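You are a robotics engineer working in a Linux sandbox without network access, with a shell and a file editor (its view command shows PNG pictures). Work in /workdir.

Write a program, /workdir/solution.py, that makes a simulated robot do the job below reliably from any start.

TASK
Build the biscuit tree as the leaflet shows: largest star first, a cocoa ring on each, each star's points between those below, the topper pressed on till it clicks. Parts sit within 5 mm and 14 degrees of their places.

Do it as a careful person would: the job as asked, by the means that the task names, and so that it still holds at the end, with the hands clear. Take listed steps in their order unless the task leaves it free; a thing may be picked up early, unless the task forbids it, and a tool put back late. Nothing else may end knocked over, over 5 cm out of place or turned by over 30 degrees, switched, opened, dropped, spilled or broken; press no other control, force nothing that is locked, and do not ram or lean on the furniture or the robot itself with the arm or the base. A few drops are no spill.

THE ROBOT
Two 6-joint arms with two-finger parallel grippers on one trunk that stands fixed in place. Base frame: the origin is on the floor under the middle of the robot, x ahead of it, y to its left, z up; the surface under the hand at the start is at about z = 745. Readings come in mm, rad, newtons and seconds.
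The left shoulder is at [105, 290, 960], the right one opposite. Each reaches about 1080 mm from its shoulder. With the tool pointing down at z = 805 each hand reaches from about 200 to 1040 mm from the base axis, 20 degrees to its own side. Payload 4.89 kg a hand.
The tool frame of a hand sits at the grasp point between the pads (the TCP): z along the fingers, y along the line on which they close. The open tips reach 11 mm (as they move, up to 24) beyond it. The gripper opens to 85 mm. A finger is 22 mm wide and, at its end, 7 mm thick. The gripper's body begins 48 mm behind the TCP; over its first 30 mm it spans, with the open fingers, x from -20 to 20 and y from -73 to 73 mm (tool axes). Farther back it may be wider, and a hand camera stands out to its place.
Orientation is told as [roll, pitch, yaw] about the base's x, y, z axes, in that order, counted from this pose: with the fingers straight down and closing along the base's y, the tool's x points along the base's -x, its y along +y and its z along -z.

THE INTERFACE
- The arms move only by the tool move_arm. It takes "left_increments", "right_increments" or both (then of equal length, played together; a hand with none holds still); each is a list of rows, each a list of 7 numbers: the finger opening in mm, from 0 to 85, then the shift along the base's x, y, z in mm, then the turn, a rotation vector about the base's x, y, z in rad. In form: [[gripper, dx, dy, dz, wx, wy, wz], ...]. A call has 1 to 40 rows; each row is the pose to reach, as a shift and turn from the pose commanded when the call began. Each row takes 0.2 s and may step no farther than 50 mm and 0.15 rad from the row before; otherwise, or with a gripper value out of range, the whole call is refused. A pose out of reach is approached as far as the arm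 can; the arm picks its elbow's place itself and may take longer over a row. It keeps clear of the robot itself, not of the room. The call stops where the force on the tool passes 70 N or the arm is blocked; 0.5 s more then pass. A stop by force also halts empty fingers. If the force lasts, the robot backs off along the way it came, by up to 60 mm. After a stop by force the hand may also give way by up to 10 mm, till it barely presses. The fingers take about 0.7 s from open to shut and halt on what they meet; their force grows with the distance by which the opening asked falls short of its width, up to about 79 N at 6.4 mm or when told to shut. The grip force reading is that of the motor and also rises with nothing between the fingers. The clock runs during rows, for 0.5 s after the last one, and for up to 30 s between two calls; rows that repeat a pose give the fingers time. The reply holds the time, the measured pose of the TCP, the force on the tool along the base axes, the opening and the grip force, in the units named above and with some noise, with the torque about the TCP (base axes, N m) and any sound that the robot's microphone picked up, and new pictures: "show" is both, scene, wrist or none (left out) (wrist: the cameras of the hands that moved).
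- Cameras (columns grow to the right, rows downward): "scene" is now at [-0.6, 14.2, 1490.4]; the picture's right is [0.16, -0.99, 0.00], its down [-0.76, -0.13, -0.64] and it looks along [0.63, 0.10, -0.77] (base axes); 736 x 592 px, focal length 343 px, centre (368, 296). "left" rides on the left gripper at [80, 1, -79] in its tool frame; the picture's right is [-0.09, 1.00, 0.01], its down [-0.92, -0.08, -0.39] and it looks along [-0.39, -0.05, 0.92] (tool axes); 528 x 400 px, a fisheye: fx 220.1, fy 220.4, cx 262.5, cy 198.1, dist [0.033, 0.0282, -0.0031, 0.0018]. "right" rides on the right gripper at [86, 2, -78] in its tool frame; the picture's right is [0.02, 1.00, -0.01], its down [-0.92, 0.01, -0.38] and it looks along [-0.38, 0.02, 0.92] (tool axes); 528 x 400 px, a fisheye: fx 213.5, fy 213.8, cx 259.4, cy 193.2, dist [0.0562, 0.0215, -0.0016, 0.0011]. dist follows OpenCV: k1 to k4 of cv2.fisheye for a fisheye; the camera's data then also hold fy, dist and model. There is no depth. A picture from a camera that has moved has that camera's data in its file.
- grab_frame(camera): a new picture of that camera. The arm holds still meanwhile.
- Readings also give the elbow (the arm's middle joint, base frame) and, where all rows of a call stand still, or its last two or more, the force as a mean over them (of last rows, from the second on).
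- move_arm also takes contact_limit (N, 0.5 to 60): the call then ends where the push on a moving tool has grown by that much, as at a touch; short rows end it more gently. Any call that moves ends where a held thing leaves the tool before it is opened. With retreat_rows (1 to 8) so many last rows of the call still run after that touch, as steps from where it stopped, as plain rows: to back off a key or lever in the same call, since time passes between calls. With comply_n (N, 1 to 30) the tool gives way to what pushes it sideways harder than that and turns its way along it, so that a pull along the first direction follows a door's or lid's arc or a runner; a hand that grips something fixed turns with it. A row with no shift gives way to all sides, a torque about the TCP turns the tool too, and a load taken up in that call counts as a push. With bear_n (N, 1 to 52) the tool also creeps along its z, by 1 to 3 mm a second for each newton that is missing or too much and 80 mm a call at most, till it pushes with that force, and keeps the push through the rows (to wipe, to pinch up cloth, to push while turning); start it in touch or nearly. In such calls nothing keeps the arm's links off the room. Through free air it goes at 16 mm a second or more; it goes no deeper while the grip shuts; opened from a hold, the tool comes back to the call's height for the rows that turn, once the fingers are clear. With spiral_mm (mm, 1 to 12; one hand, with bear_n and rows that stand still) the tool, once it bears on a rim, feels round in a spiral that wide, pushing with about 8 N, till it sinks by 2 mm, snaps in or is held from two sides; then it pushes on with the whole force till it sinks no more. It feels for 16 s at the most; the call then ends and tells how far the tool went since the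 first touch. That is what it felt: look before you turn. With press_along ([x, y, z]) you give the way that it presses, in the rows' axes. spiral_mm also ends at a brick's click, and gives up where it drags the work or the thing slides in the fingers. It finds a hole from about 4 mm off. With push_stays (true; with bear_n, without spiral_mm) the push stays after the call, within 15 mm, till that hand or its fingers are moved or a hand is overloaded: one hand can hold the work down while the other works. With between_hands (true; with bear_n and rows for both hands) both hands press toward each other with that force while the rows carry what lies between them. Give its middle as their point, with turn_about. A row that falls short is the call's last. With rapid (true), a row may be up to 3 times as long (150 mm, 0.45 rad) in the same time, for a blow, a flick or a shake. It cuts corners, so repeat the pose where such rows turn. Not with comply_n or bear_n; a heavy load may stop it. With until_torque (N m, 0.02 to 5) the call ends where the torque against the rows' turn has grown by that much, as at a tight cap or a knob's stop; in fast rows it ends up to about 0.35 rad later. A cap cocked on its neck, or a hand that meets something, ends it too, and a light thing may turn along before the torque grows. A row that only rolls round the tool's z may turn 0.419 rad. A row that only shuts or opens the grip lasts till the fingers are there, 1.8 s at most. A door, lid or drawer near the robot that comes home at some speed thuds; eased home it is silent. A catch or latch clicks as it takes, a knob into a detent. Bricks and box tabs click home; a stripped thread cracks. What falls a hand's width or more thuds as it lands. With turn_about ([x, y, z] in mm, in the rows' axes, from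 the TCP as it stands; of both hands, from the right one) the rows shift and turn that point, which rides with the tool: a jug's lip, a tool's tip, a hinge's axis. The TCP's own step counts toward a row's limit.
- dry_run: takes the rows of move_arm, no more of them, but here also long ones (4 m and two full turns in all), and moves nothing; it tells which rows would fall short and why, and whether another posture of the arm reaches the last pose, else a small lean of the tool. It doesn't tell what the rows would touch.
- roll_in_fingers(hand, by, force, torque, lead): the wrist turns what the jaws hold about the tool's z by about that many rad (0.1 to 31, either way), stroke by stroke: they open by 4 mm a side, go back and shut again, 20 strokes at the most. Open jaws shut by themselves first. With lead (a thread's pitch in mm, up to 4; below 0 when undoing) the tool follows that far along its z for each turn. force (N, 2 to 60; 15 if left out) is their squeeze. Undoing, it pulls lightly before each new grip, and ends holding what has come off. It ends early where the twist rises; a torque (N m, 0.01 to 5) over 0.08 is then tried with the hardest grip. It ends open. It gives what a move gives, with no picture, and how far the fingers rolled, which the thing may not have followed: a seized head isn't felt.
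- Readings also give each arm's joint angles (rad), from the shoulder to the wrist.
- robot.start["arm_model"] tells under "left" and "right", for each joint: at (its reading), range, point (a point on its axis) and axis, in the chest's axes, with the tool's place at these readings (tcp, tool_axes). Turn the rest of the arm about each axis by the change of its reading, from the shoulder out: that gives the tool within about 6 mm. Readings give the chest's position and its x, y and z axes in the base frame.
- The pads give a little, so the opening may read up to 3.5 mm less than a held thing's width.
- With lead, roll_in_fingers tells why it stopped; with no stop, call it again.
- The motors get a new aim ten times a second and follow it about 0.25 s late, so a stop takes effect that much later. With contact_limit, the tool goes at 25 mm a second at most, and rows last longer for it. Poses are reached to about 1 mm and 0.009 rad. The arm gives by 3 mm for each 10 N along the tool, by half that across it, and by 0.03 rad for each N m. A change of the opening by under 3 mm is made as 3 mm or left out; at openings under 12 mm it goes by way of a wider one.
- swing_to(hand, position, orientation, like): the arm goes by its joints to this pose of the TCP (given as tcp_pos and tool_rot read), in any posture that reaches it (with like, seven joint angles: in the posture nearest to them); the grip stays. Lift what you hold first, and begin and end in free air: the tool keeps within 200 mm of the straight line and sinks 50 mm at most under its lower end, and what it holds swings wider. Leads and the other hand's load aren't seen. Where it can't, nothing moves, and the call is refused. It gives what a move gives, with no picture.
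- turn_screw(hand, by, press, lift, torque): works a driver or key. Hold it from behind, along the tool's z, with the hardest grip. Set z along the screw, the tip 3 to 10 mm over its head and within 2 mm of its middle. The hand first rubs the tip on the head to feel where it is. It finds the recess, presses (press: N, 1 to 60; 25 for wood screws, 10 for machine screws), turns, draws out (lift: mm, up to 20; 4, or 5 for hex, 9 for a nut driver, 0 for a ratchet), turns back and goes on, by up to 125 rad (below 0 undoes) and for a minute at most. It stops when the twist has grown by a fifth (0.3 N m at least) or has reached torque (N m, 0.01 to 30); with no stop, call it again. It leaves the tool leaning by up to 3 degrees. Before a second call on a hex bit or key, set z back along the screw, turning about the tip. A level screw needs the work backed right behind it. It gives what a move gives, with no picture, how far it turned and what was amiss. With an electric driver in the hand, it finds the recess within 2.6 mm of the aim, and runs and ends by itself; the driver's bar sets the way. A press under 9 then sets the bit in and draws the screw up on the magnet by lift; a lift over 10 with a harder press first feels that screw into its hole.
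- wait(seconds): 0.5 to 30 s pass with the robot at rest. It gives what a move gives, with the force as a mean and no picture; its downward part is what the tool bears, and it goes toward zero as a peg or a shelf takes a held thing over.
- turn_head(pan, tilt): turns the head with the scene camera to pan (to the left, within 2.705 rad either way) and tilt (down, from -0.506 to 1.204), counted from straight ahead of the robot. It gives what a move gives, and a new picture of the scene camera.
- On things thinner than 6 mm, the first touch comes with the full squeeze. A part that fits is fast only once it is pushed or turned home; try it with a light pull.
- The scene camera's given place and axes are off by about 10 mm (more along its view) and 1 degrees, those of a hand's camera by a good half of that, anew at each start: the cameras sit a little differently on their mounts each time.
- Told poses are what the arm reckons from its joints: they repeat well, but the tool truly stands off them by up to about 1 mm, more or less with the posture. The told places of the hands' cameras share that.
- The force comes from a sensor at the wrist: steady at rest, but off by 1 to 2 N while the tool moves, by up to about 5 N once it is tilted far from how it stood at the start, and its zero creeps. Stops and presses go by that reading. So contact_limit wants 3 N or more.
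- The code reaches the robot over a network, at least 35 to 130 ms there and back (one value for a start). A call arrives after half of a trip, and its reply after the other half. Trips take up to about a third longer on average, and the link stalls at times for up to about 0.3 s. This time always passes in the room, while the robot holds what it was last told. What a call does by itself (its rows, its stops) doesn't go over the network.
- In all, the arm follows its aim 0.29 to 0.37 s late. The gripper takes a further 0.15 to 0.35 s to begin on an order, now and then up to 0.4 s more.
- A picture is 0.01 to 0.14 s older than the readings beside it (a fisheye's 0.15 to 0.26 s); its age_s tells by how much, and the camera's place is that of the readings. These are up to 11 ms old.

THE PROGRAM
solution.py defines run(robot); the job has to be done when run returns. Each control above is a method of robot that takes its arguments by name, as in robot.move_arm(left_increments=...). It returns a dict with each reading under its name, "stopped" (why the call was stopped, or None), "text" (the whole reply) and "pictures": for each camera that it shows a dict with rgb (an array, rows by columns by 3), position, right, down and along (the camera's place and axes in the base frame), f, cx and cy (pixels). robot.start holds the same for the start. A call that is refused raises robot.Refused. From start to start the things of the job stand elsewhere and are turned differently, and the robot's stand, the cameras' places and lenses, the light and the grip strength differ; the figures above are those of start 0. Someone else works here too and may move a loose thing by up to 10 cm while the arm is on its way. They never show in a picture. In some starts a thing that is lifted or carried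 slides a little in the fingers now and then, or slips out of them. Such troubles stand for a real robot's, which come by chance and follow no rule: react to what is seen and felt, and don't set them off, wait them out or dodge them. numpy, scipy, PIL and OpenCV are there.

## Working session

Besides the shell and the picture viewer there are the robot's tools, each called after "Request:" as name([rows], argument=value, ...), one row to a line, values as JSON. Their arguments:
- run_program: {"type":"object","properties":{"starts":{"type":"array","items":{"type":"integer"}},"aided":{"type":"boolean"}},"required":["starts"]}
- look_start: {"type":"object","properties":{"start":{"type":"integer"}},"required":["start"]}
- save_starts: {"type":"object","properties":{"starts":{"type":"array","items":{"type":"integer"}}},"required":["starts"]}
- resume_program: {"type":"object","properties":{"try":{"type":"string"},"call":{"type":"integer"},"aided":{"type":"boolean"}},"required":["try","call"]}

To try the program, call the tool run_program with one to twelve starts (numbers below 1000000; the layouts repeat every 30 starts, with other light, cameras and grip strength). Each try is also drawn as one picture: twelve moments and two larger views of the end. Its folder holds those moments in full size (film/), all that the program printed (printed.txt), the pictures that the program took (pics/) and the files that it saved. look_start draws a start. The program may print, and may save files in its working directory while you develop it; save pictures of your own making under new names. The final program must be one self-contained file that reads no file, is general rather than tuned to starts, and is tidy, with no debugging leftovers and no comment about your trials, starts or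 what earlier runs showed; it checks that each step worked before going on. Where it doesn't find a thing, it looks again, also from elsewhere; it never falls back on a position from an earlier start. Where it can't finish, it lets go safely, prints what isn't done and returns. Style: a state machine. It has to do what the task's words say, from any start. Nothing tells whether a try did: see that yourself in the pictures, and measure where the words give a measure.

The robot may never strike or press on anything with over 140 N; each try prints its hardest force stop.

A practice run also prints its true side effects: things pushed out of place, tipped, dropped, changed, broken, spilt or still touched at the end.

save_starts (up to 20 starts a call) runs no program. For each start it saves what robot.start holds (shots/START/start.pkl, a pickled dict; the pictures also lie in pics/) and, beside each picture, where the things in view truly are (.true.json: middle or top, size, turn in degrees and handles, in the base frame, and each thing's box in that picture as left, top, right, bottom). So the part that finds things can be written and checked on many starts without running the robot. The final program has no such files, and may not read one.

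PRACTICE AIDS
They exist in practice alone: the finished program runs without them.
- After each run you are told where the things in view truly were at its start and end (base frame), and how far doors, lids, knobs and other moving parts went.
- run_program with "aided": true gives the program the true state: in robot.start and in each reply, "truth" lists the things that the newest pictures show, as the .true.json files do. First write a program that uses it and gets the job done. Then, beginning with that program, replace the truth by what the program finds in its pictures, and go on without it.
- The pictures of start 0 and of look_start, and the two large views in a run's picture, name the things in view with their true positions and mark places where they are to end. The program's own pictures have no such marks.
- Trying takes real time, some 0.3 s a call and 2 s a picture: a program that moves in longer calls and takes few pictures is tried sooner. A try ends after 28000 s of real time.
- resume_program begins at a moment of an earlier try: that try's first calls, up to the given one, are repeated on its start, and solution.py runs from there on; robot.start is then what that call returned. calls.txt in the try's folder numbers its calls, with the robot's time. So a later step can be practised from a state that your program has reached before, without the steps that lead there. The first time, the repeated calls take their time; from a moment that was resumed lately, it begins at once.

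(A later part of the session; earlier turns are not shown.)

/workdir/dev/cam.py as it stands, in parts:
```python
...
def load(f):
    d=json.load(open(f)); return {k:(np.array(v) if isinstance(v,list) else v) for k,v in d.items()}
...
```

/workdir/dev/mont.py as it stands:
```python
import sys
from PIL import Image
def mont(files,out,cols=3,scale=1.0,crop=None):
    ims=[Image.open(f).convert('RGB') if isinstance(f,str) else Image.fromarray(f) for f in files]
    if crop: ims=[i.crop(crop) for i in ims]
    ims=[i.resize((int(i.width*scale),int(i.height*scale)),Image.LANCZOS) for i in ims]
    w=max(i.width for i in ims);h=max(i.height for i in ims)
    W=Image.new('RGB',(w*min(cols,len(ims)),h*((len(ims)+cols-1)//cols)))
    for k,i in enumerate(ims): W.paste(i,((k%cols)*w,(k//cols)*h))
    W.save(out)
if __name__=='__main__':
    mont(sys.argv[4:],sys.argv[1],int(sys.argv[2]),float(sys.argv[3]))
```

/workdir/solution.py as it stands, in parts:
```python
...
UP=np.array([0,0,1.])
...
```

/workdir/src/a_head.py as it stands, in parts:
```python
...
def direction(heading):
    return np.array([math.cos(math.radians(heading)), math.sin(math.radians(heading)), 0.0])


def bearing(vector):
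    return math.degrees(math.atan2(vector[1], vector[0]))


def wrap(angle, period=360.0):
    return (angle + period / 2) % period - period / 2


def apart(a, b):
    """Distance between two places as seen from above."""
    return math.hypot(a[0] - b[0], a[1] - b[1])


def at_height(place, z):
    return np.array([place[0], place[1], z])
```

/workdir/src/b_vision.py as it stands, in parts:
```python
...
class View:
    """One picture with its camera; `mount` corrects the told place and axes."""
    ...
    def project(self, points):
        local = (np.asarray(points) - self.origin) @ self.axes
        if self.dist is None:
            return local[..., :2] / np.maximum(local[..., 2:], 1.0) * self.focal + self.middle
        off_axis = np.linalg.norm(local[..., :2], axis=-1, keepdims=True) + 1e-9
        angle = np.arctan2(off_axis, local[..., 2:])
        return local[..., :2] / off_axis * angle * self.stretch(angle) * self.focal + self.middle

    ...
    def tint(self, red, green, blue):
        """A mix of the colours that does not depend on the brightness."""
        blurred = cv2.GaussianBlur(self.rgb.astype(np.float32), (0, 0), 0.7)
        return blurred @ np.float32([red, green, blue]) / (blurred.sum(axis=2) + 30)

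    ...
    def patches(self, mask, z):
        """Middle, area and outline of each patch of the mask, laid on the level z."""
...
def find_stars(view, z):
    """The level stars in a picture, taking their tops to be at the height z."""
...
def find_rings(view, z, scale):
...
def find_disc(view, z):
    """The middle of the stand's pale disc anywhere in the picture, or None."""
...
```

View /workdir/start0/pics/000_scene.png

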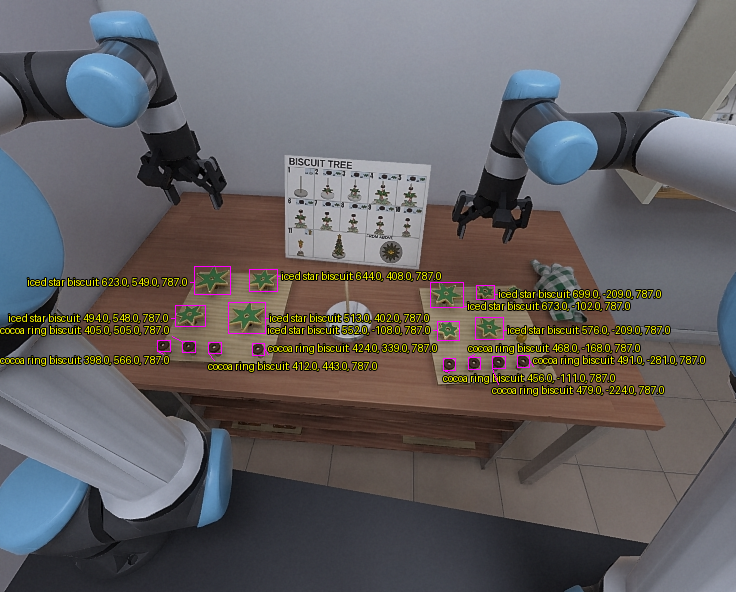

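```bash
cd /workdir && ls v runs/003_start0 runs/003_start0/pics runs/004_start0/pics runs/005_start0/pics && python3 dev/mont.py v/m1.png 2 1.6 shots/0/pics/000_left.png shots/0/pics/000_right.png shots/2/pics/000_left.png shots/2/pics/000_right.png
```

```text
runs/003_start0:
calls.txt
film
film.png
log.pkl
pics
printed.txt
solution.py

runs/003_start0/pics:
000_left.json
000_left.png
000_right.json
000_right.png
000_scene.json
000_scene.png
002_right.json
002_right.png
004_right.json
004_right.png
007_right.json
007_right.png
010_right.json
010_right.png
013_right.json
013_right.png
016_right.json
016_right.png
021_right.json
021_right.png
024_right.json
024_right.png
025_left.json
025_left.png
027_right.json
027_right.png
028_scene.json
028_scene.png

runs/004_start0/pics:
000_left.json
000_left.png
000_right.json
000_right.png
000_scene.json
000_scene.png
004_right.json
004_right.png
006_right.json
006_right.png
043_right.json
043_right.png
045_right.json
045_right.png
047_right.json
047_right.png
049_right.json
049_right.png

runs/005_start0/pics:
000_left.json
000_left.png
000_right.json
000_right.png
000_scene.json
000_scene.png
018_left.json
018_left.png
037_left.json
037_left.png
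061_left.json
061_left.png
085_left.json
085_left.png
099_right.json
099_right.png
112_right.json
112_right.png
128_right.json
128_right.png
145_right.json
145_right.png

v:
a.png
b.png
m0.png
m1.png
```

View /workdir/v/m1.png

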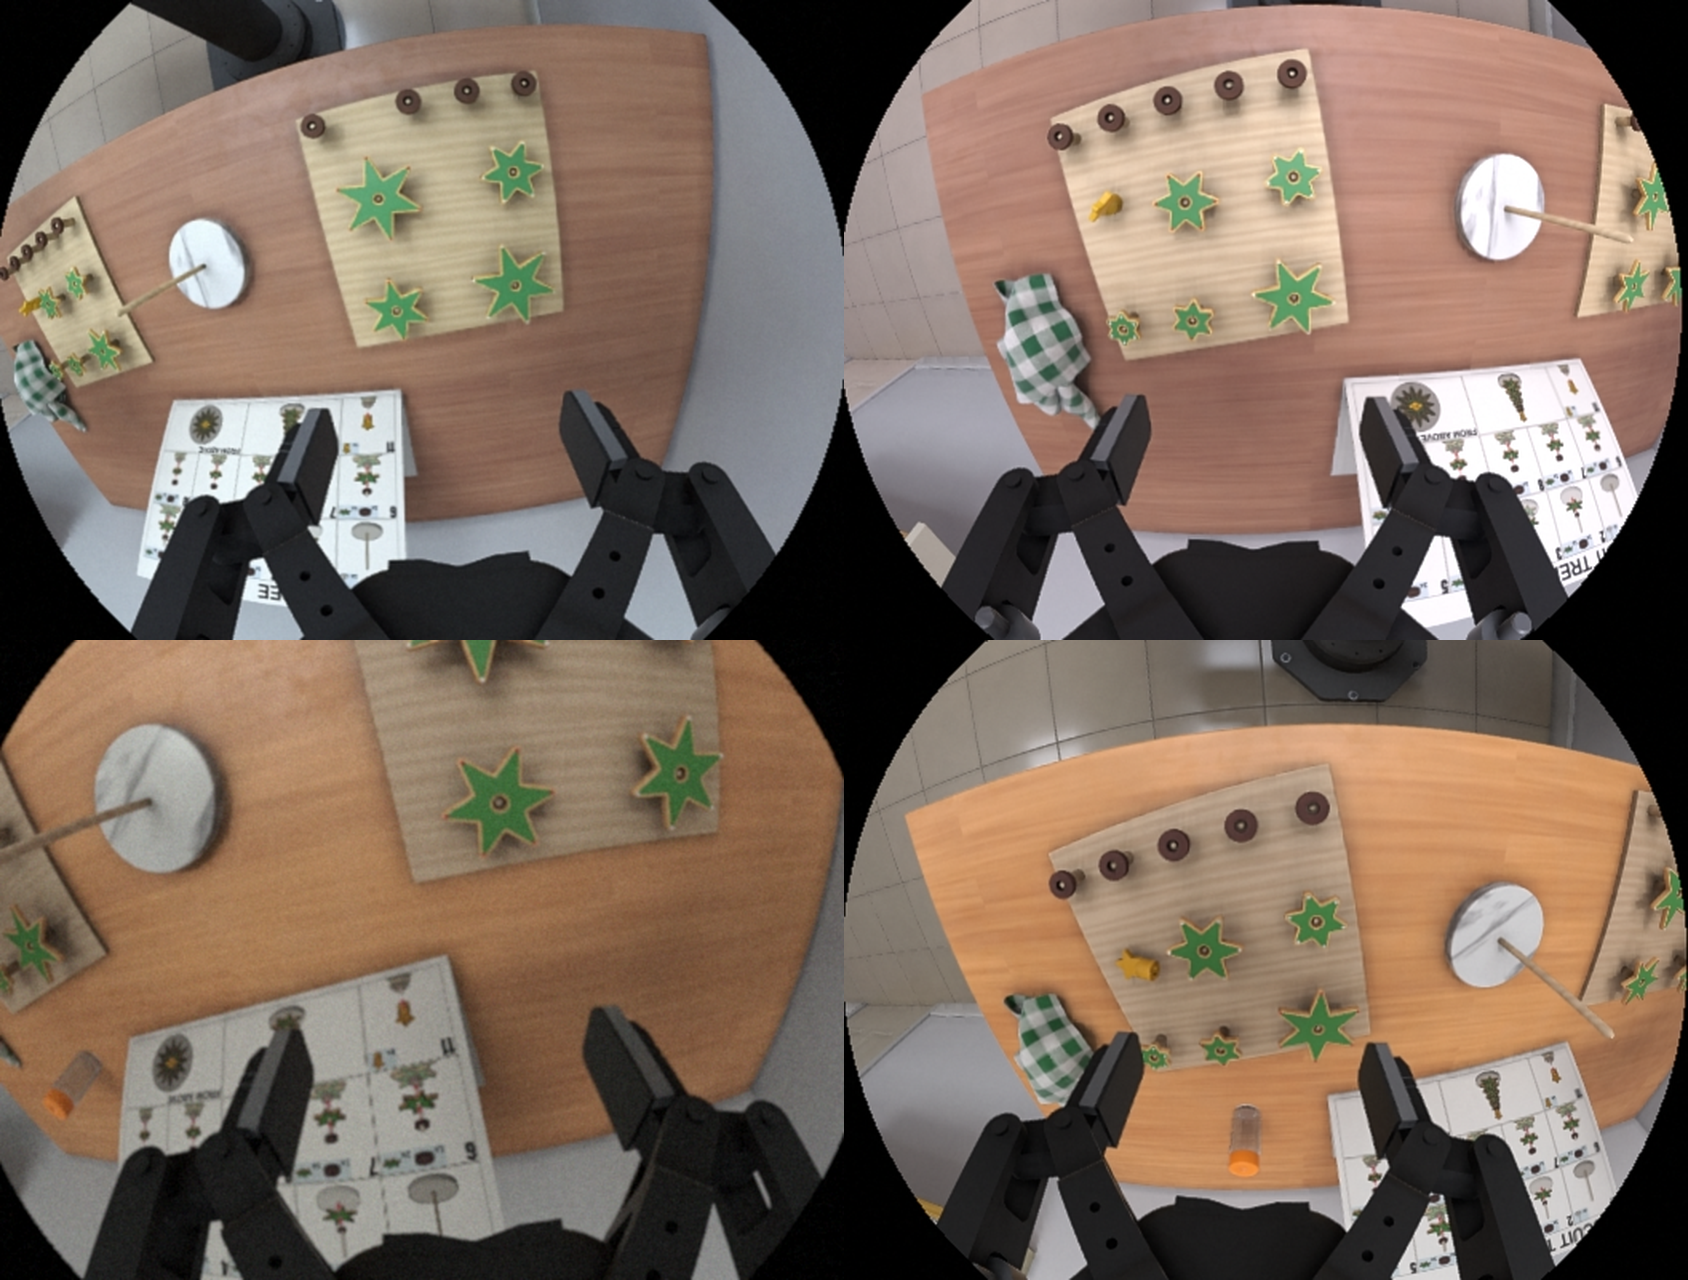

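```bash
cd /workdir && python3 dev/mont.py v/m1.png 3 1.0 runs/005_start0/pics/0{18,37,61,85}_left.png runs/005_start0/pics/{099,112,128,145}_right.png runs/003_start0/pics/0{02,04,07,10,13,16,21}_right.png; python3 - <<'E'
import pickle,json
import numpy as np
np.set_printoptions(suppress=True,precision=0)
for s in range(12):
    d=pickle.load(open(f'shots/{s}/start.pkl','rb')); T=json.load(open(f'shots/{s}/pics/000_scene.true.json'))['things']
    print(s,d['left_tcp_pos'],d['right_tcp_pos'],' '.join('%s(%d,%d)'%('S' if i%2==0 else 'r',t['centre'][0],t['centre'][1]) for i,t in enumerate(T)))
E
```

```text
0 [572.2, 455.8, 1084.1] [638.0, -140.3, 1022.6] S(623,549) r(398,566) S(513,402) r(405,505) S(673,-102) r(412,443) S(644,408) r(424,339) S(494,548) r(456,-111) S(576,-209) r(468,-168) S(552,-108) r(479,-224) S(699,-209) r(491,-281)
1 [673.7, 254.6, 1031.4] [538.8, -154.8, 988.4] S(551,309) r(430,474) S(661,461) r(439,412) S(664,-145) r(447,349) S(548,-237) r(462,243) S(686,317) r(443,-116) S(529,458) r(445,-176) S(541,-130) r(447,-235) S(672,-257) r(449,-295)
2 [712.9, 292.7, 999.0] [600.3, -212.3, 1005.7] S(538,336) r(413,503) S(745,-144) r(423,439) S(648,493) r(432,376) S(674,347) r(448,268) S(655,-264) r(522,-173) S(513,488) r(539,-231) S(621,-161) r(556,-289) S(783,-252) r(574,-346)
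3 [477.9, 373.9, 1048.6] [599.5, -141.6, 1059.5] S(499,419) r(414,594) S(628,543) r(411,534) S(626,404) r(409,474) S(704,-56) r(404,372) S(583,-126) r(501,1) S(503,562) r(495,-55) S(591,-24) r(488,-111) S(697,-162) r(482,-167)
4 [624.3, 250.7, 1057.0] [512.9, -228.1, 1104.4] S(516,198) r(408,371) S(636,341) r(412,308) S(681,-171) r(416,245) S(569,-267) r(422,138) S(650,196) r(460,-151) S(505,348) r(465,-210) S(558,-161) r(469,-269) S(694,-282) r(473,-328)
5 [584.3, 194.0, 1021.8] [536.4, -163.5, 1062.1] S(521,229) r(455,423) S(678,-261) r(444,361) S(671,343) r(434,298) S(551,-338) r(416,192) S(652,198) r(462,-205) S(544,379) r(457,-265) S(558,-231) r(452,-324) S(672,-373) r(447,-383)
6 [554.4, 82.1, 1102.6] [473.9, -387.3, 1078.2] S(618,181) r(485,332) S(712,341) r(499,271) S(749,202) r(513,210) S(705,-314) r(537,108) S(596,-409) r(488,-296) S(583,325) r(492,-354) S(584,-304) r(497,-412) S(719,-424) r(501,-471)
7 [573.8, 244.6, 1003.9] [629.3, -365.0, 1080.8] S(633,351) r(412,367) S(525,207) r(419,307) S(656,-202) r(426,247) S(550,-296) r(438,145) S(654,213) r(443,-188) S(506,350) r(449,-244) S(538,-194) r(454,-301) S(671,-308) r(459,-358)
8 [657.1, 435.5, 990.2] [553.6, -87.9, 1036.3] S(416,381) r(318,558) S(543,517) r(318,495) S(600,-47) r(319,433) S(549,373) r(320,327) S(412,530) r(380,-48) S(499,-152) r(390,-106) S(478,-48) r(400,-164) S(623,-155) r(410,-222)
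9 [698.4, 358.2, 1015.5] [527.3, -190.1, 1081.8] S(766,422) r(544,478) S(718,-168) r(540,415) S(630,294) r(537,353) S(763,277) r(531,247) S(588,-236) r(508,-100) S(637,444) r(500,-158) S(602,-131) r(491,-216) S(706,-279) r(482,-275)
10 [598.3, 332.1, 1003.3] [549.2, -111.9, 1032.5] S(652,455) r(428,450) S(686,317) r(440,390) S(556,299) r(453,330) S(695,-167) r(475,229) S(524,442) r(481,-148) S(587,-260) r(485,-205) S(576,-157) r(489,-263) S(708,-275) r(494,-320)
11 [553.1, 90.7, 1015.8] [582.8, -501.0, 1033.2] S(572,131) r(443,276) S(662,285) r(456,218) S(665,-312) r(470,159) S(564,-410) r(494,60) S(698,151) r(454,-306) S(537,270) r(461,-362) S(548,-309) r(469,-418) S(683,-417) r(477,-474)
```

View /workdir/v/m1.png

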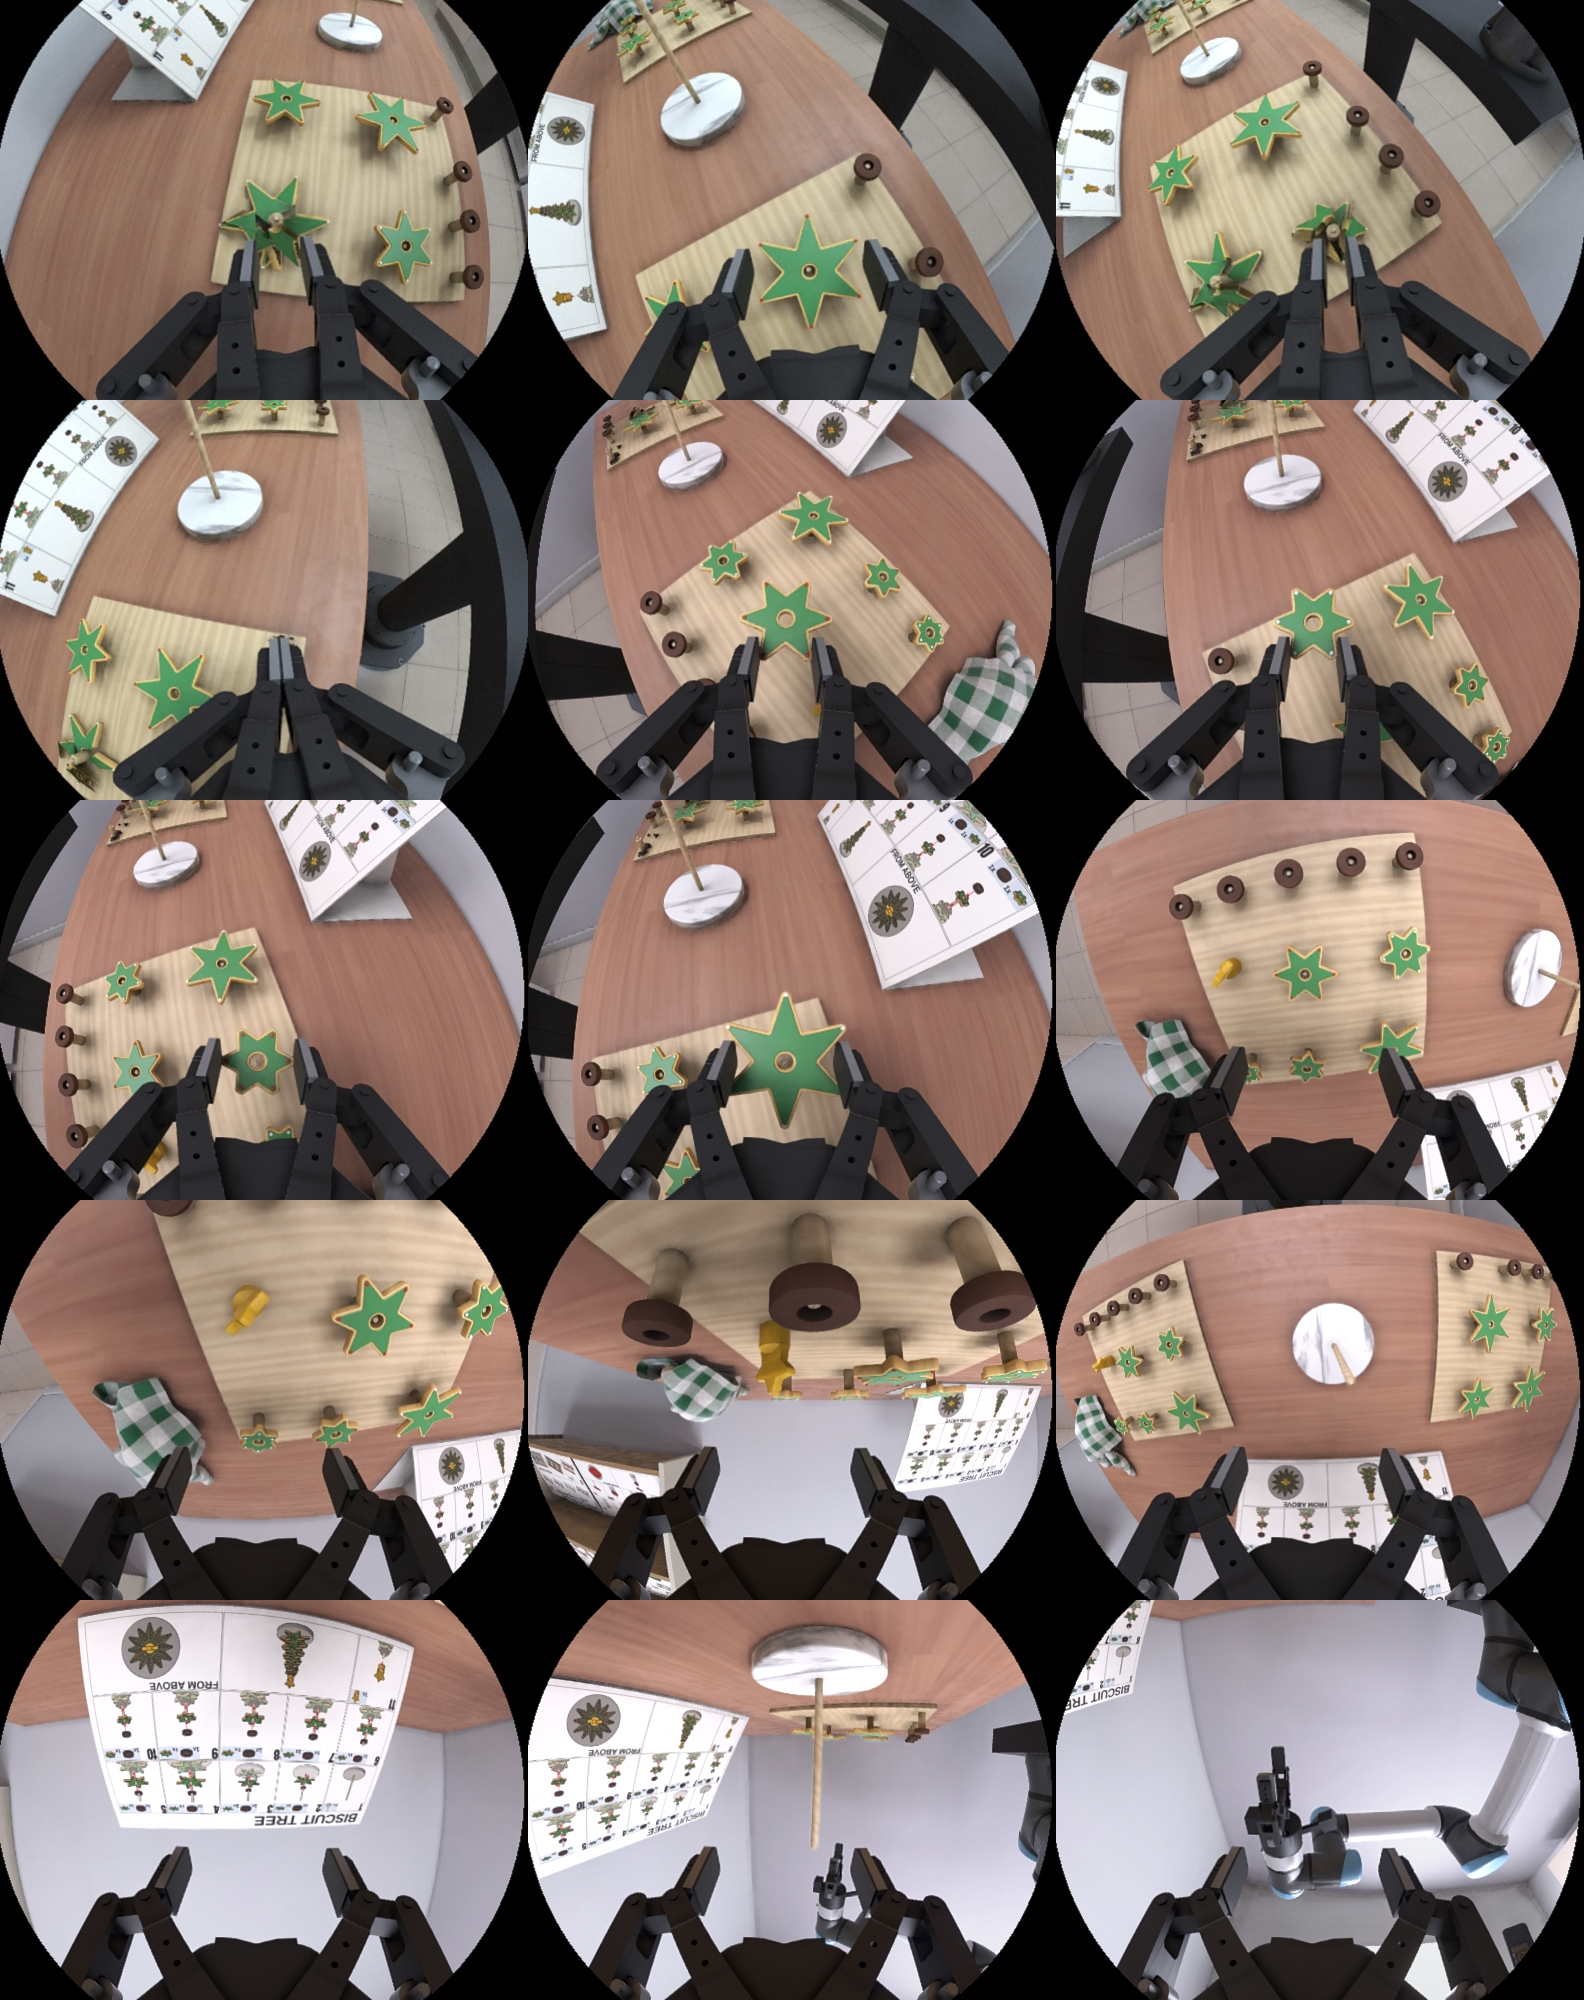

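```bash
cd /workdir && df -h . | tail -1 && cat runs/003_start0/pics/002_right.json && cat > src/c_hand.py <<'E'

# ---------------------------------------------------------------- moving

FINGERS_DOWN = np.diag([-1.0, 1.0, -1.0])
WIDE_OPEN = 85.0


class Trouble(Exception):
    """A step did not go as it should."""


def attitude(heading, lean):
    """Tool axes with the fingers leaning toward `heading` and the camera on top."""
    return Rotation.from_euler("yz", [lean, heading - 180], degrees=True).as_matrix() @ FINGERS_DOWN


def finger_corner(gap):
    """The lowest corner of the leaning fingers, in the tool frame."""
    return np.array([-11.0, 0.0, math.sqrt(57.15 ** 2 - (gap / 2 - 5.7) ** 2) - 32.7])


class Hand:
    def __init__(self, robot, side):
        self.robot, self.side = robot, side
        self.outward = 1 if side == "left" else -1
        self.mount = np.zeros(6)
        self.opening = WIDE_OPEN
        self.read(robot.start)
        self.heading, self.lean = bearing(self.axes[:, 0]) % 360, 0.0

    def read(self, reply):
        self.place = np.array(reply[f"{self.side}_tcp_pos"], float)
        self.axes = Rotation.from_euler("xyz", reply[f"{self.side}_tool_rot"]).as_matrix() @ FINGERS_DOWN
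        self.force = np.array(reply[f"{self.side}_wrist_force"], float)
        self.gap = reply[f"{self.side}_finger_gap"]
        self.squeeze = reply[f"{self.side}_grasp_force"]
        self.stopped = reply.get("stopped")
        self.heard = " ".join(line for line in reply.get("text", "").splitlines() if line.startswith("heard"))

    def send(self, rows, **options):
        rows = [[float(value) for value in row] for row in rows]
        self.read(self.robot.move_arm(**{f"{self.side}_increments": rows}, **options))

    def inward(self, place, turn):
        """The heading at a place that is turned by `turn` from straight out toward the other arm."""
        return bearing(place) + 180 + self.outward * (180 - turn)

    def go(self, place, heading=None, lean=None, pace=45.0, **options):
        """Moves along a line, easing in and out; `pace` is the longest step. False if stopped."""
        shift = place - self.place
        begin = np.array([self.heading, self.lean])
        end = np.array([self.heading if heading is None else heading, self.lean if lean is None else lean])
        count = min(38, math.ceil(1.5 * max(np.linalg.norm(shift) / pace, np.linalg.norm(end - begin) / 7.5, 0.1)))
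        rows = []
        for time in np.arange(1, count + 1) / count:
            share = time * time * (3 - 2 * time)
            turn = Rotation.from_matrix(attitude(*(begin + share * (end - begin))) @ self.axes.T)
            rows.append([self.opening, *(share * shift), *turn.as_rotvec()])
        self.send(rows + rows[-1:] * 2, **options)
        self.heading = end[0] + wrap(bearing(self.axes[:, 1]) + 90 - end[0])
        self.lean = math.degrees(math.atan2(self.axes[2, 0], -self.axes[2, 2]))
        return not self.stopped

    def set_opening(self, opening, rows=1):
        self.opening = min(max(opening, 0.0), WIDE_OPEN)
        self.send([[self.opening, 0, 0, 0, 0, 0, 0]] * rows)

    def look(self):
        return View(self.robot.grab_frame(camera=self.side)["pictures"][self.side], self.mount)


# ---------------------------------------------------------------- measuring the cameras

def group_sightings(views, z, scale):
    """Lists of (view, part) that show the same biscuit."""
    groups = []
    for view in views:
        for part in find_stars(view, z) + find_rings(view, z, scale):
            if apart(part.top, view.origin) > 1.3 * (view.origin[2] - z):
                continue
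            same = [group for group in groups
                    if type(group[0][1]) is type(part) and apart(group[0][1].top, part.top) < 28]
            if same:
                same[0].append((view, part))
            else:
                groups.append([(view, part)])
    return [group for group in groups if len(group) > 1]


def adjust_mount(groups, mount, z):
    """The camera's mount and the biscuits' height that make all sightings agree, and the miss in pixels."""
    pixels = [[view.project(part.top) for view, part in group] for group in groups]
    views = {view for group in groups for view, _ in group}

    def misses(values):
        mounted = {view: View(view.picture, values[:6]) for view in views}
        return np.concatenate([mounted[view].project(at_height(place, values[6])) - pixel
                               for group, seen, place in zip(groups, pixels, values[7:].reshape(-1, 2))
                               for (view, _), pixel in zip(group, seen)])

    slack = np.array([8.0, 8.0, 8.0, 0.012, 0.012, 0.012])
    values = np.concatenate([mount, [z], *(group[0][1].top[:2] for group in groups)])
    for loss in ("soft_l1", "cauchy"):
        values = least_squares(lambda trial: np.r_[misses(trial), 0.3 * trial[:6] / slack], values,
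                               loss=loss, f_scale=0.5, x_scale="jac", max_nfev=30).x
    return values[:6], values[6], float(np.median(np.abs(misses(values))))
E
cat > dev/hook.py <<'E'

# ================= dev hooks
import pickle, time, traceback
np.set_printoptions(suppress=True, precision=2, linewidth=200)
LOG=[]; OUT=open('out.txt','w'); STATE={'clock':0,'truth':None,'n':0}
def dbg(*a): print('%6.1f #%d'%(STATE['clock'],STATE['n']),*[round(float(x),2) if isinstance(x,(float,np.floating)) else x for x in a],file=OUT,flush=True)
class Spy:
    def __init__(s,r): s._r=r; s.start=r.start; s.Refused=r.Refused
    def __getattr__(s,k):
        f=getattr(s._r,k)
        def g(**kw):
            r=f(**kw); STATE['n']+=1
            STATE['clock']=r.get('clock',STATE['clock'])
            if r.get('truth'): STATE['truth']=r['truth']
            h=[l for l in r.get('text','').splitlines() if l.startswith('heard')]
            if r.get('stopped') or h: dbg('   !!',k,r.get('stopped'),h)
            STATE['text']=r.get('text')
            return r
        return g
_look=Hand.look
def look(self):
    import sys
    STATE['truth']=None
    v=_look(self)
    LOG.append(dict(n=STATE['n'],tag=sys._getframe(1).f_code.co_name,side=self.side,mount=self.mount.copy(),place=self.place.copy(),axes=self.axes.copy(),gap=self.gap,truth=STATE['truth'],cam={k:x for k,x in v.picture.items() if k!='rgb'}))
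    return v
Hand.look=look
_go=Hand.go
ERR=[]
def go(self,place,heading=None,lean=None,**kw):
    h=self.heading if heading is None else heading; l=self.lean if lean is None else lean; d=np.linalg.norm(place-self.place)
    r=_go(self,place,heading,lean,**kw)
    ERR.append((d,*(self.place-place),*np.degrees(Rotation.from_matrix(self.axes@attitude(h,l).T).as_rotvec())))
    if np.linalg.norm(self.place-place)>1.5: dbg('   go error',self.side,self.place-place,self.force)
    return r
Hand.go=go
def save(**kw): pickle.dump(dict(log=LOG,err=ERR,**kw),open('log.pkl','wb'))
E
cat > dev/e9.py <<'E'
def run(robot):
    robot=Spy(robot); extra={}
    try:
        hands=[Hand(robot,s) for s in ('left','right')]
        disc=next(d for d in (find_disc(View(robot.start['pictures'][c]),ROUGH_TABLE_Z+DISC_HEIGHT) for c in ('left','right','scene')) if d is not None)
        for hand in hands:
            z=ROUGH_TABLE_Z+RACK_HEIGHT
            hand.go(at_height(hand.place,1040))
            p=at_height(disc+[-30,hand.outward*330,0],1040)
            hand.go(p,hand.inward(p,160),5)
        for hand in hands:
            z=ROUGH_TABLE_Z+RACK_HEIGHT
            v=hand.look(); views=[v]
            parts=[q.top for q in find_stars(v,z)+find_rings(v,z,1.0) if (q.top[1]-disc[1])*hand.outward>0]
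            c=np.mean(parts,axis=0); dbg(hand.side,len(parts),c)
            for turn,lean,up in [(150,10,110),(95,52,110),(80,5,130),(30,20,100),(45,52,90)]:
                h=hand.inward(c,turn)
                hand.go(c-direction(h)*(40+1.2*lean)+UP*up,h,lean); views.append(hand.look())
            for it in range(2):
                t=time.time()
                groups=group_sightings([View(v.picture,hand.mount) for v in views],z,1.0)
                hand.mount,z,miss=adjust_mount(groups,hand.mount,z)
                dbg(hand.mount[:3],np.degrees(hand.mount[3:]),z,miss,[len(g) for g in groups],time.time()-t)
            extra[hand.side]=(hand.mount,z)
            # topper close-ups
            if hand.side=='right':
                v=View(views[3].picture,hand.mount)
                ys=[(a,m) for m,a,_ in v.patches(v.tint(0.5,0.5,-1)>0.33,z-25) if apart(m,c)<200]
                dbg('yellow',ys)
                if ys:
                    m=max(ys,key=lambda y:y[0])[1]
                    for turn,lean,up,back in [(40,50,45,50),(90,50,45,50),(140,50,45,50),(140,25,50,30),(180,-15,55,0),(100,-15,55,0),(20,-15,55,0),(20,20,55,40)]:
                        h=hand.inward(m,turn)
                        hand.go(at_height(m,z)-direction(h)*back+UP*up,h,lean); hand.look()
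            # disc
            hand.go(at_height(hand.place,z+170))
            for turn,lean,up,back in [(90,42,170,75),(35,42,170,75),(60,54,30,120)]:
                h=hand.inward(disc,turn)
                hand.go(at_height(disc,z)-direction(h)*back+UP*up,h,lean); v=hand.look()
                d=find_disc(v,z-27); dbg('disc',d)
                if d is not None and up>100: disc=d
            hand.set_opening(30)
            for back,zz in [(45,z-27),(110,z-47)]:
                p=at_height(disc,zz)-direction(h)*back-attitude(h,42)@finger_corner(30)
                hand.go(p+UP*40,h,42); hand.go(p+UP*7,h,42)
                hand.go(p-UP*7,h,42,pace=1.0,contact_limit=4)
                dbg('touch',back,(hand.place+hand.axes@finger_corner(hand.gap))[2],hand.force)
                hand.go(p+UP*50,h,42)
            hand.set_opening(85)
            hand.go(at_height(hand.place,1000))
            p=at_height(disc+[-30,hand.outward*330,0],1040)
            hand.go(p,hand.inward(p,70),30)
    except Exception: traceback.print_exc()
    save(**extra)
E
cat > mk.sh <<'E'
#!/bin/bash
# mk.sh [dev files...]
cd /workdir; cat src/*.py "$@" > solution.py; python3 -c "import ast;ast.parse(open('solution.py').read())"; wc -l solution.py
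E
chmod +x mk.sh; ./mk.sh dev/hook.py dev/e9.py
```

```text
/dev/vda        252G  1.5G   80G   2% /
{"position": [513.1, -197.8, 977.8], "right": [-0.0202, 0.9997, 0.0125], "down": [0.9236, 0.014, 0.3832], "along": [0.3829, 0.0194, -0.9236], "f": 213.5, "cx": 259.4, "cy": 193.2, "fy": 213.8, "dist": [0.0562, 0.0215, -0.0016, 0.0011], "model": "fisheye", "age_s": 0.221}510 solution.py
```

Request:
run_program(starts=[0,2,4,8], aided=true)

```text
start 0: the program ran to its end; ended at 125 s after 64 calls; force stops 0; side effects: none; picture: runs/011_start0/film.png
truly, at the start (base frame, mm): iced star biscuit middle [623.0, 549.0, 787.0], turned -12.0 degrees; cocoa ring biscuit middle [398.0, 566.0, 787.0], turned -83.0 degrees; iced star biscuit middle [513.0, 402.0, 787.0], turned 41.0 degrees; cocoa ring biscuit middle [405.0, 505.0, 787.0], turned -83.0 degrees; iced star biscuit middle [673.0, -102.0, 787.0], turned 55.0 degrees; cocoa ring biscuit middle [412.0, 443.0, 787.0], turned -83.0 degrees; iced star biscuit middle [644.0, 408.0, 787.0], turned -22.0 degrees; cocoa ring biscuit middle [424.0, 339.0, 787.0], turned -83.0 degrees; iced star biscuit middle [494.0, 548.0, 787.0], turned -111.0 degrees; cocoa ring biscuit middle [456.0, -111.0, 787.0], turned -78.0 degrees; iced star biscuit middle [576.0, -209.0, 787.0], turned -179.0 degrees; cocoa ring biscuit middle [468.0, -168.0, 787.0], turned -78.0 degrees; iced star biscuit middle [552.0, -108.0, 787.0], turned -165.0 degrees; cocoa ring biscuit middle [479.0, -224.0, 787.0], turned -78.0 degrees; iced star biscuit middle [699.0, -209.0, 787.0], turned 83.0 degrees; cocoa ring biscuit middle [491.0, -281.0, 787.0], turned -78.0 degrees
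truly, at the end (base frame, mm): iced star biscuit middle [623.0, 549.0, 787.0], turned -12.0 degrees; cocoa ring biscuit middle [398.0, 566.0, 787.0], turned -83.0 degrees; iced star biscuit middle [513.0, 402.0, 787.0], turned 41.0 degrees; cocoa ring biscuit middle [405.0, 505.0, 787.0], turned -83.0 degrees; iced star biscuit middle [673.0, -102.0, 787.0], turned 55.0 degrees; cocoa ring biscuit middle [412.0, 443.0, 787.0], turned -83.0 degrees; iced star biscuit middle [644.0, 408.0, 787.0], turned -22.0 degrees; cocoa ring biscuit middle [424.0, 339.0, 787.0], turned -83.0 degrees; iced star biscuit middle [494.0, 548.0, 787.0], turned -111.0 degrees; cocoa ring biscuit middle [456.0, -111.0, 787.0], turned -78.0 degrees; iced star biscuit middle [576.0, -209.0, 787.0], turned -179.0 degrees; cocoa ring biscuit middle [468.0, -168.0, 787.0], turned -78.0 degrees; iced star biscuit middle [552.0, -108.0, 787.0], turned -165.0 degrees; cocoa ring biscuit middle [479.0, -224.0, 787.0], turned -78.0 degrees; iced star biscuit middle [699.0, -209.0, 787.0], turned 83.0 degrees; cocoa ring biscuit middle [491.0, -281.0, 787.0], turned -78.0 degrees

start 2: the program ran to its end; ended at 126 s after 64 calls; force stops 0; side effects: none; picture: runs/011_start2/film.png
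truly, at the start (base frame, mm): iced star biscuit middle [538.0, 336.0, 798.0], turned -29.0 degrees; cocoa ring biscuit middle [413.0, 503.0, 798.0], turned 155.0 degrees; iced star biscuit middle [745.0, -144.0, 798.0], turned 154.0 degrees; cocoa ring biscuit middle [423.0, 439.0, 798.0], turned -82.0 degrees; iced star biscuit middle [648.0, 493.0, 798.0], turned -35.0 degrees; cocoa ring biscuit middle [432.0, 376.0, 798.0], turned -82.0 degrees; iced star biscuit middle [674.0, 347.0, 798.0], turned -49.0 degrees; cocoa ring biscuit middle [448.0, 268.0, 798.0], turned -82.0 degrees; iced star biscuit middle [655.0, -264.0, 798.0], turned 5.0 degrees; cocoa ring biscuit middle [522.0, -173.0, 798.0], turned -73.0 degrees; iced star biscuit middle [513.0, 488.0, 798.0], turned -11.0 degrees; cocoa ring biscuit middle [539.0, -231.0, 798.0], turned -73.0 degrees; iced star biscuit middle [621.0, -161.0, 798.0], turned -7.0 degrees; cocoa ring biscuit middle [556.0, -289.0, 798.0], turned -4.0 degrees; iced star biscuit middle [783.0, -252.0, 798.0], turned -21.0 degrees; cocoa ring biscuit middle [574.0, -346.0, 798.0], turned -73.0 degrees
truly, at the end (base frame, mm): iced star biscuit middle [538.0, 336.0, 798.0], turned -29.0 degrees; cocoa ring biscuit middle [413.0, 503.0, 798.0], turned 155.0 degrees; iced star biscuit middle [745.0, -144.0, 798.0], turned 154.0 degrees; cocoa ring biscuit middle [423.0, 439.0, 798.0], turned -82.0 degrees; iced star biscuit middle [648.0, 493.0, 798.0], turned -35.0 degrees; cocoa ring biscuit middle [432.0, 376.0, 798.0], turned -82.0 degrees; iced star biscuit middle [674.0, 347.0, 798.0], turned -49.0 degrees; cocoa ring biscuit middle [448.0, 268.0, 798.0], turned -82.0 degrees; iced star biscuit middle [655.0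, -264.0, 798.0], turned 5.0 degrees; cocoa ring biscuit middle [522.0, -173.0, 798.0], turned -73.0 degrees; iced star biscuit middle [513.0, 488.0, 798.0], turned -11.0 degrees; cocoa ring biscuit middle [539.0, -231.0, 798.0], turned -73.0 degrees; iced star biscuit middle [621.0, -161.0, 798.0], turned -7.0 degrees; cocoa ring biscuit middle [556.0, -289.0, 798.0], turned -4.0 degrees; iced star biscuit middle [783.0, -252.0, 798.0], turned -21.0 degrees; cocoa ring biscuit middle [574.0, -346.0, 798.0], turned -73.0 degrees

start 4: the program ran to its end; ended at 122 s after 64 calls; force stops 0; side effects: none; picture: runs/011_start4/film.png
truly, at the start (base frame, mm): iced star biscuit middle [516.0, 198.0, 797.0], turned 31.0 degrees; cocoa ring biscuit middle [408.0, 371.0, 797.0], turned -87.0 degrees; iced star biscuit middle [636.0, 341.0, 797.0], turned -114.0 degrees; cocoa ring biscuit middle [412.0, 308.0, 797.0], turned -87.0 degrees; iced star biscuit middle [681.0, -171.0, 797.0], turned -64.0 degrees; cocoa ring biscuit middle [416.0, 245.0, 797.0], turned -87.0 degrees; iced star biscuit middle [569.0, -267.0, 797.0], turned 2.0 degrees; cocoa ring biscuit middle [422.0, 138.0, 797.0], turned -87.0 degrees; iced star biscuit middle [650.0, 196.0, 797.0], turned -49.0 degrees; cocoa ring biscuit middle [460.0, -151.0, 797.0], turned 115.0 degrees; iced star biscuit middle [505.0, 348.0, 797.0], turned 95.0 degrees; cocoa ring biscuit middle [465.0, -210.0, 797.0], turned -86.0 degrees; iced star biscuit middle [558.0, -161.0, 797.0], turned 140.0 degrees; cocoa ring biscuit middle [469.0, -269.0, 797.0], turned -86.0 degrees; iced star biscuit middle [694.0, -282.0, 797.0], turned 129.0 degrees; cocoa ring biscuit middle [473.0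, -328.0, 797.0], turned -86.0 degrees
truly, at the end (base frame, mm): iced star biscuit middle [516.0, 198.0, 797.0], turned 31.0 degrees; cocoa ring biscuit middle [408.0, 371.0, 797.0], turned -87.0 degrees; iced star biscuit middle [636.0, 341.0, 797.0], turned -114.0 degrees; cocoa ring biscuit middle [412.0, 308.0, 797.0], turned -87.0 degrees; iced star biscuit middle [681.0, -171.0, 797.0], turned -64.0 degrees; cocoa ring biscuit middle [416.0, 245.0, 797.0], turned -87.0 degrees; iced star biscuit middle [569.0, -267.0, 797.0], turned 2.0 degrees; cocoa ring biscuit middle [422.0, 138.0, 797.0], turned -87.0 degrees; iced star biscuit middle [650.0, 196.0, 797.0], turned -49.0 degrees; cocoa ring biscuit middle [460.0, -151.0, 797.0], turned 115.0 degrees; iced star biscuit middle [505.0, 348.0, 797.0], turned 95.0 degrees; cocoa ring biscuit middle [465.0, -210.0, 797.0], turned -86.0 degrees; iced star biscuit middle [561.0, -154.0, 795.0], turned 145.0 degrees; cocoa ring biscuit middle [469.0, -269.0, 797.0], turned -86.0 degrees; iced star biscuit middle [694.0, -282.0, 797.0], turned 129.0 degrees; cocoa ring biscuit middle [473.0, -328.0, 797.0], turned -86.0 degrees

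start 8: the program ran to its end; ended at 118 s after 64 calls; force stops 0; side effects: none; picture: runs/011_start8/film.png
truly, at the start (base frame, mm): iced star biscuit middle [416.0, 381.0, 781.0], turned 9.0 degrees; cocoa ring biscuit middle [318.0, 558.0, 781.0], turned -89.0 degrees; iced star biscuit middle [543.0, 517.0, 781.0], turned -105.0 degrees; cocoa ring biscuit middle [318.0, 495.0, 781.0], turned -89.0 degrees; iced star biscuit middle [600.0, -47.0, 781.0], turned -58.0 degrees; cocoa ring biscuit middle [319.0, 433.0, 781.0], turned -89.0 degrees; iced star biscuit middle [549.0, 373.0, 781.0], turned -128.0 degrees; cocoa ring biscuit middle [320.0, 327.0, 781.0], turned -89.0 degrees; iced star biscuit middle [412.0, 530.0, 781.0], turned -52.0 degrees; cocoa ring biscuit middle [380.0, -48.0, 781.0], turned -80.0 degrees; iced star biscuit middle [499.0, -152.0, 781.0], turned -31.0 degrees; cocoa ring biscuit middle [390.0, -106.0, 781.0], turned -80.0 degrees; iced star biscuit middle [478.0, -48.0, 781.0], turned -10.0 degrees; cocoa ring biscuit middle [400.0, -164.0, 781.0], turned -80.0 degrees; iced star biscuit middle [623.0, -155.0, 781.0], turned -3.0 degrees; cocoa ring biscuit middle [410.0, -222.0, 781.0], turned -80.0 degrees
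truly, at the end (base frame, mm): iced star biscuit middle [416.0, 381.0, 781.0], turned 9.0 degrees; iced star biscuit middle [543.0, 517.0, 781.0], turned -105.0 degrees; iced star biscuit middle [600.0, -47.0, 781.0], turned -58.0 degrees; cocoa ring biscuit middle [319.0, 433.0, 781.0], turned -89.0 degrees; iced star biscuit middle [549.0, 373.0, 781.0], turned -128.0 degrees; cocoa ring biscuit middle [320.0, 327.0, 781.0], turned -89.0 degrees; iced star biscuit middle [412.0, 530.0, 781.0], turned -52.0 degrees; cocoa ring biscuit middle [380.0, -48.0, 781.0], turned -80.0 degrees; iced star biscuit middle [499.0, -152.0, 781.0], turned -31.0 degrees; cocoa ring biscuit middle [390.0, -106.0, 781.0], turned -80.0 degrees; iced star biscuit middle [478.0, -48.0, 781.0], turned -10.0 degrees; cocoa ring biscuit middle [400.0, -164.0, 781.0], turned -80.0 degrees; iced star biscuit middle [623.0, -155.0, 781.0], turned -3.0 degrees; cocoa ring biscuit middle [410.0, -222.0, 781.0], turned -80.0 degrees; iced star biscuit middle [632.0, -237.0, 781.0], turned -59.0 degrees; cocoa ring biscuit middle [420.0, -280.0, 781.0], turned -80.0 degrees
```

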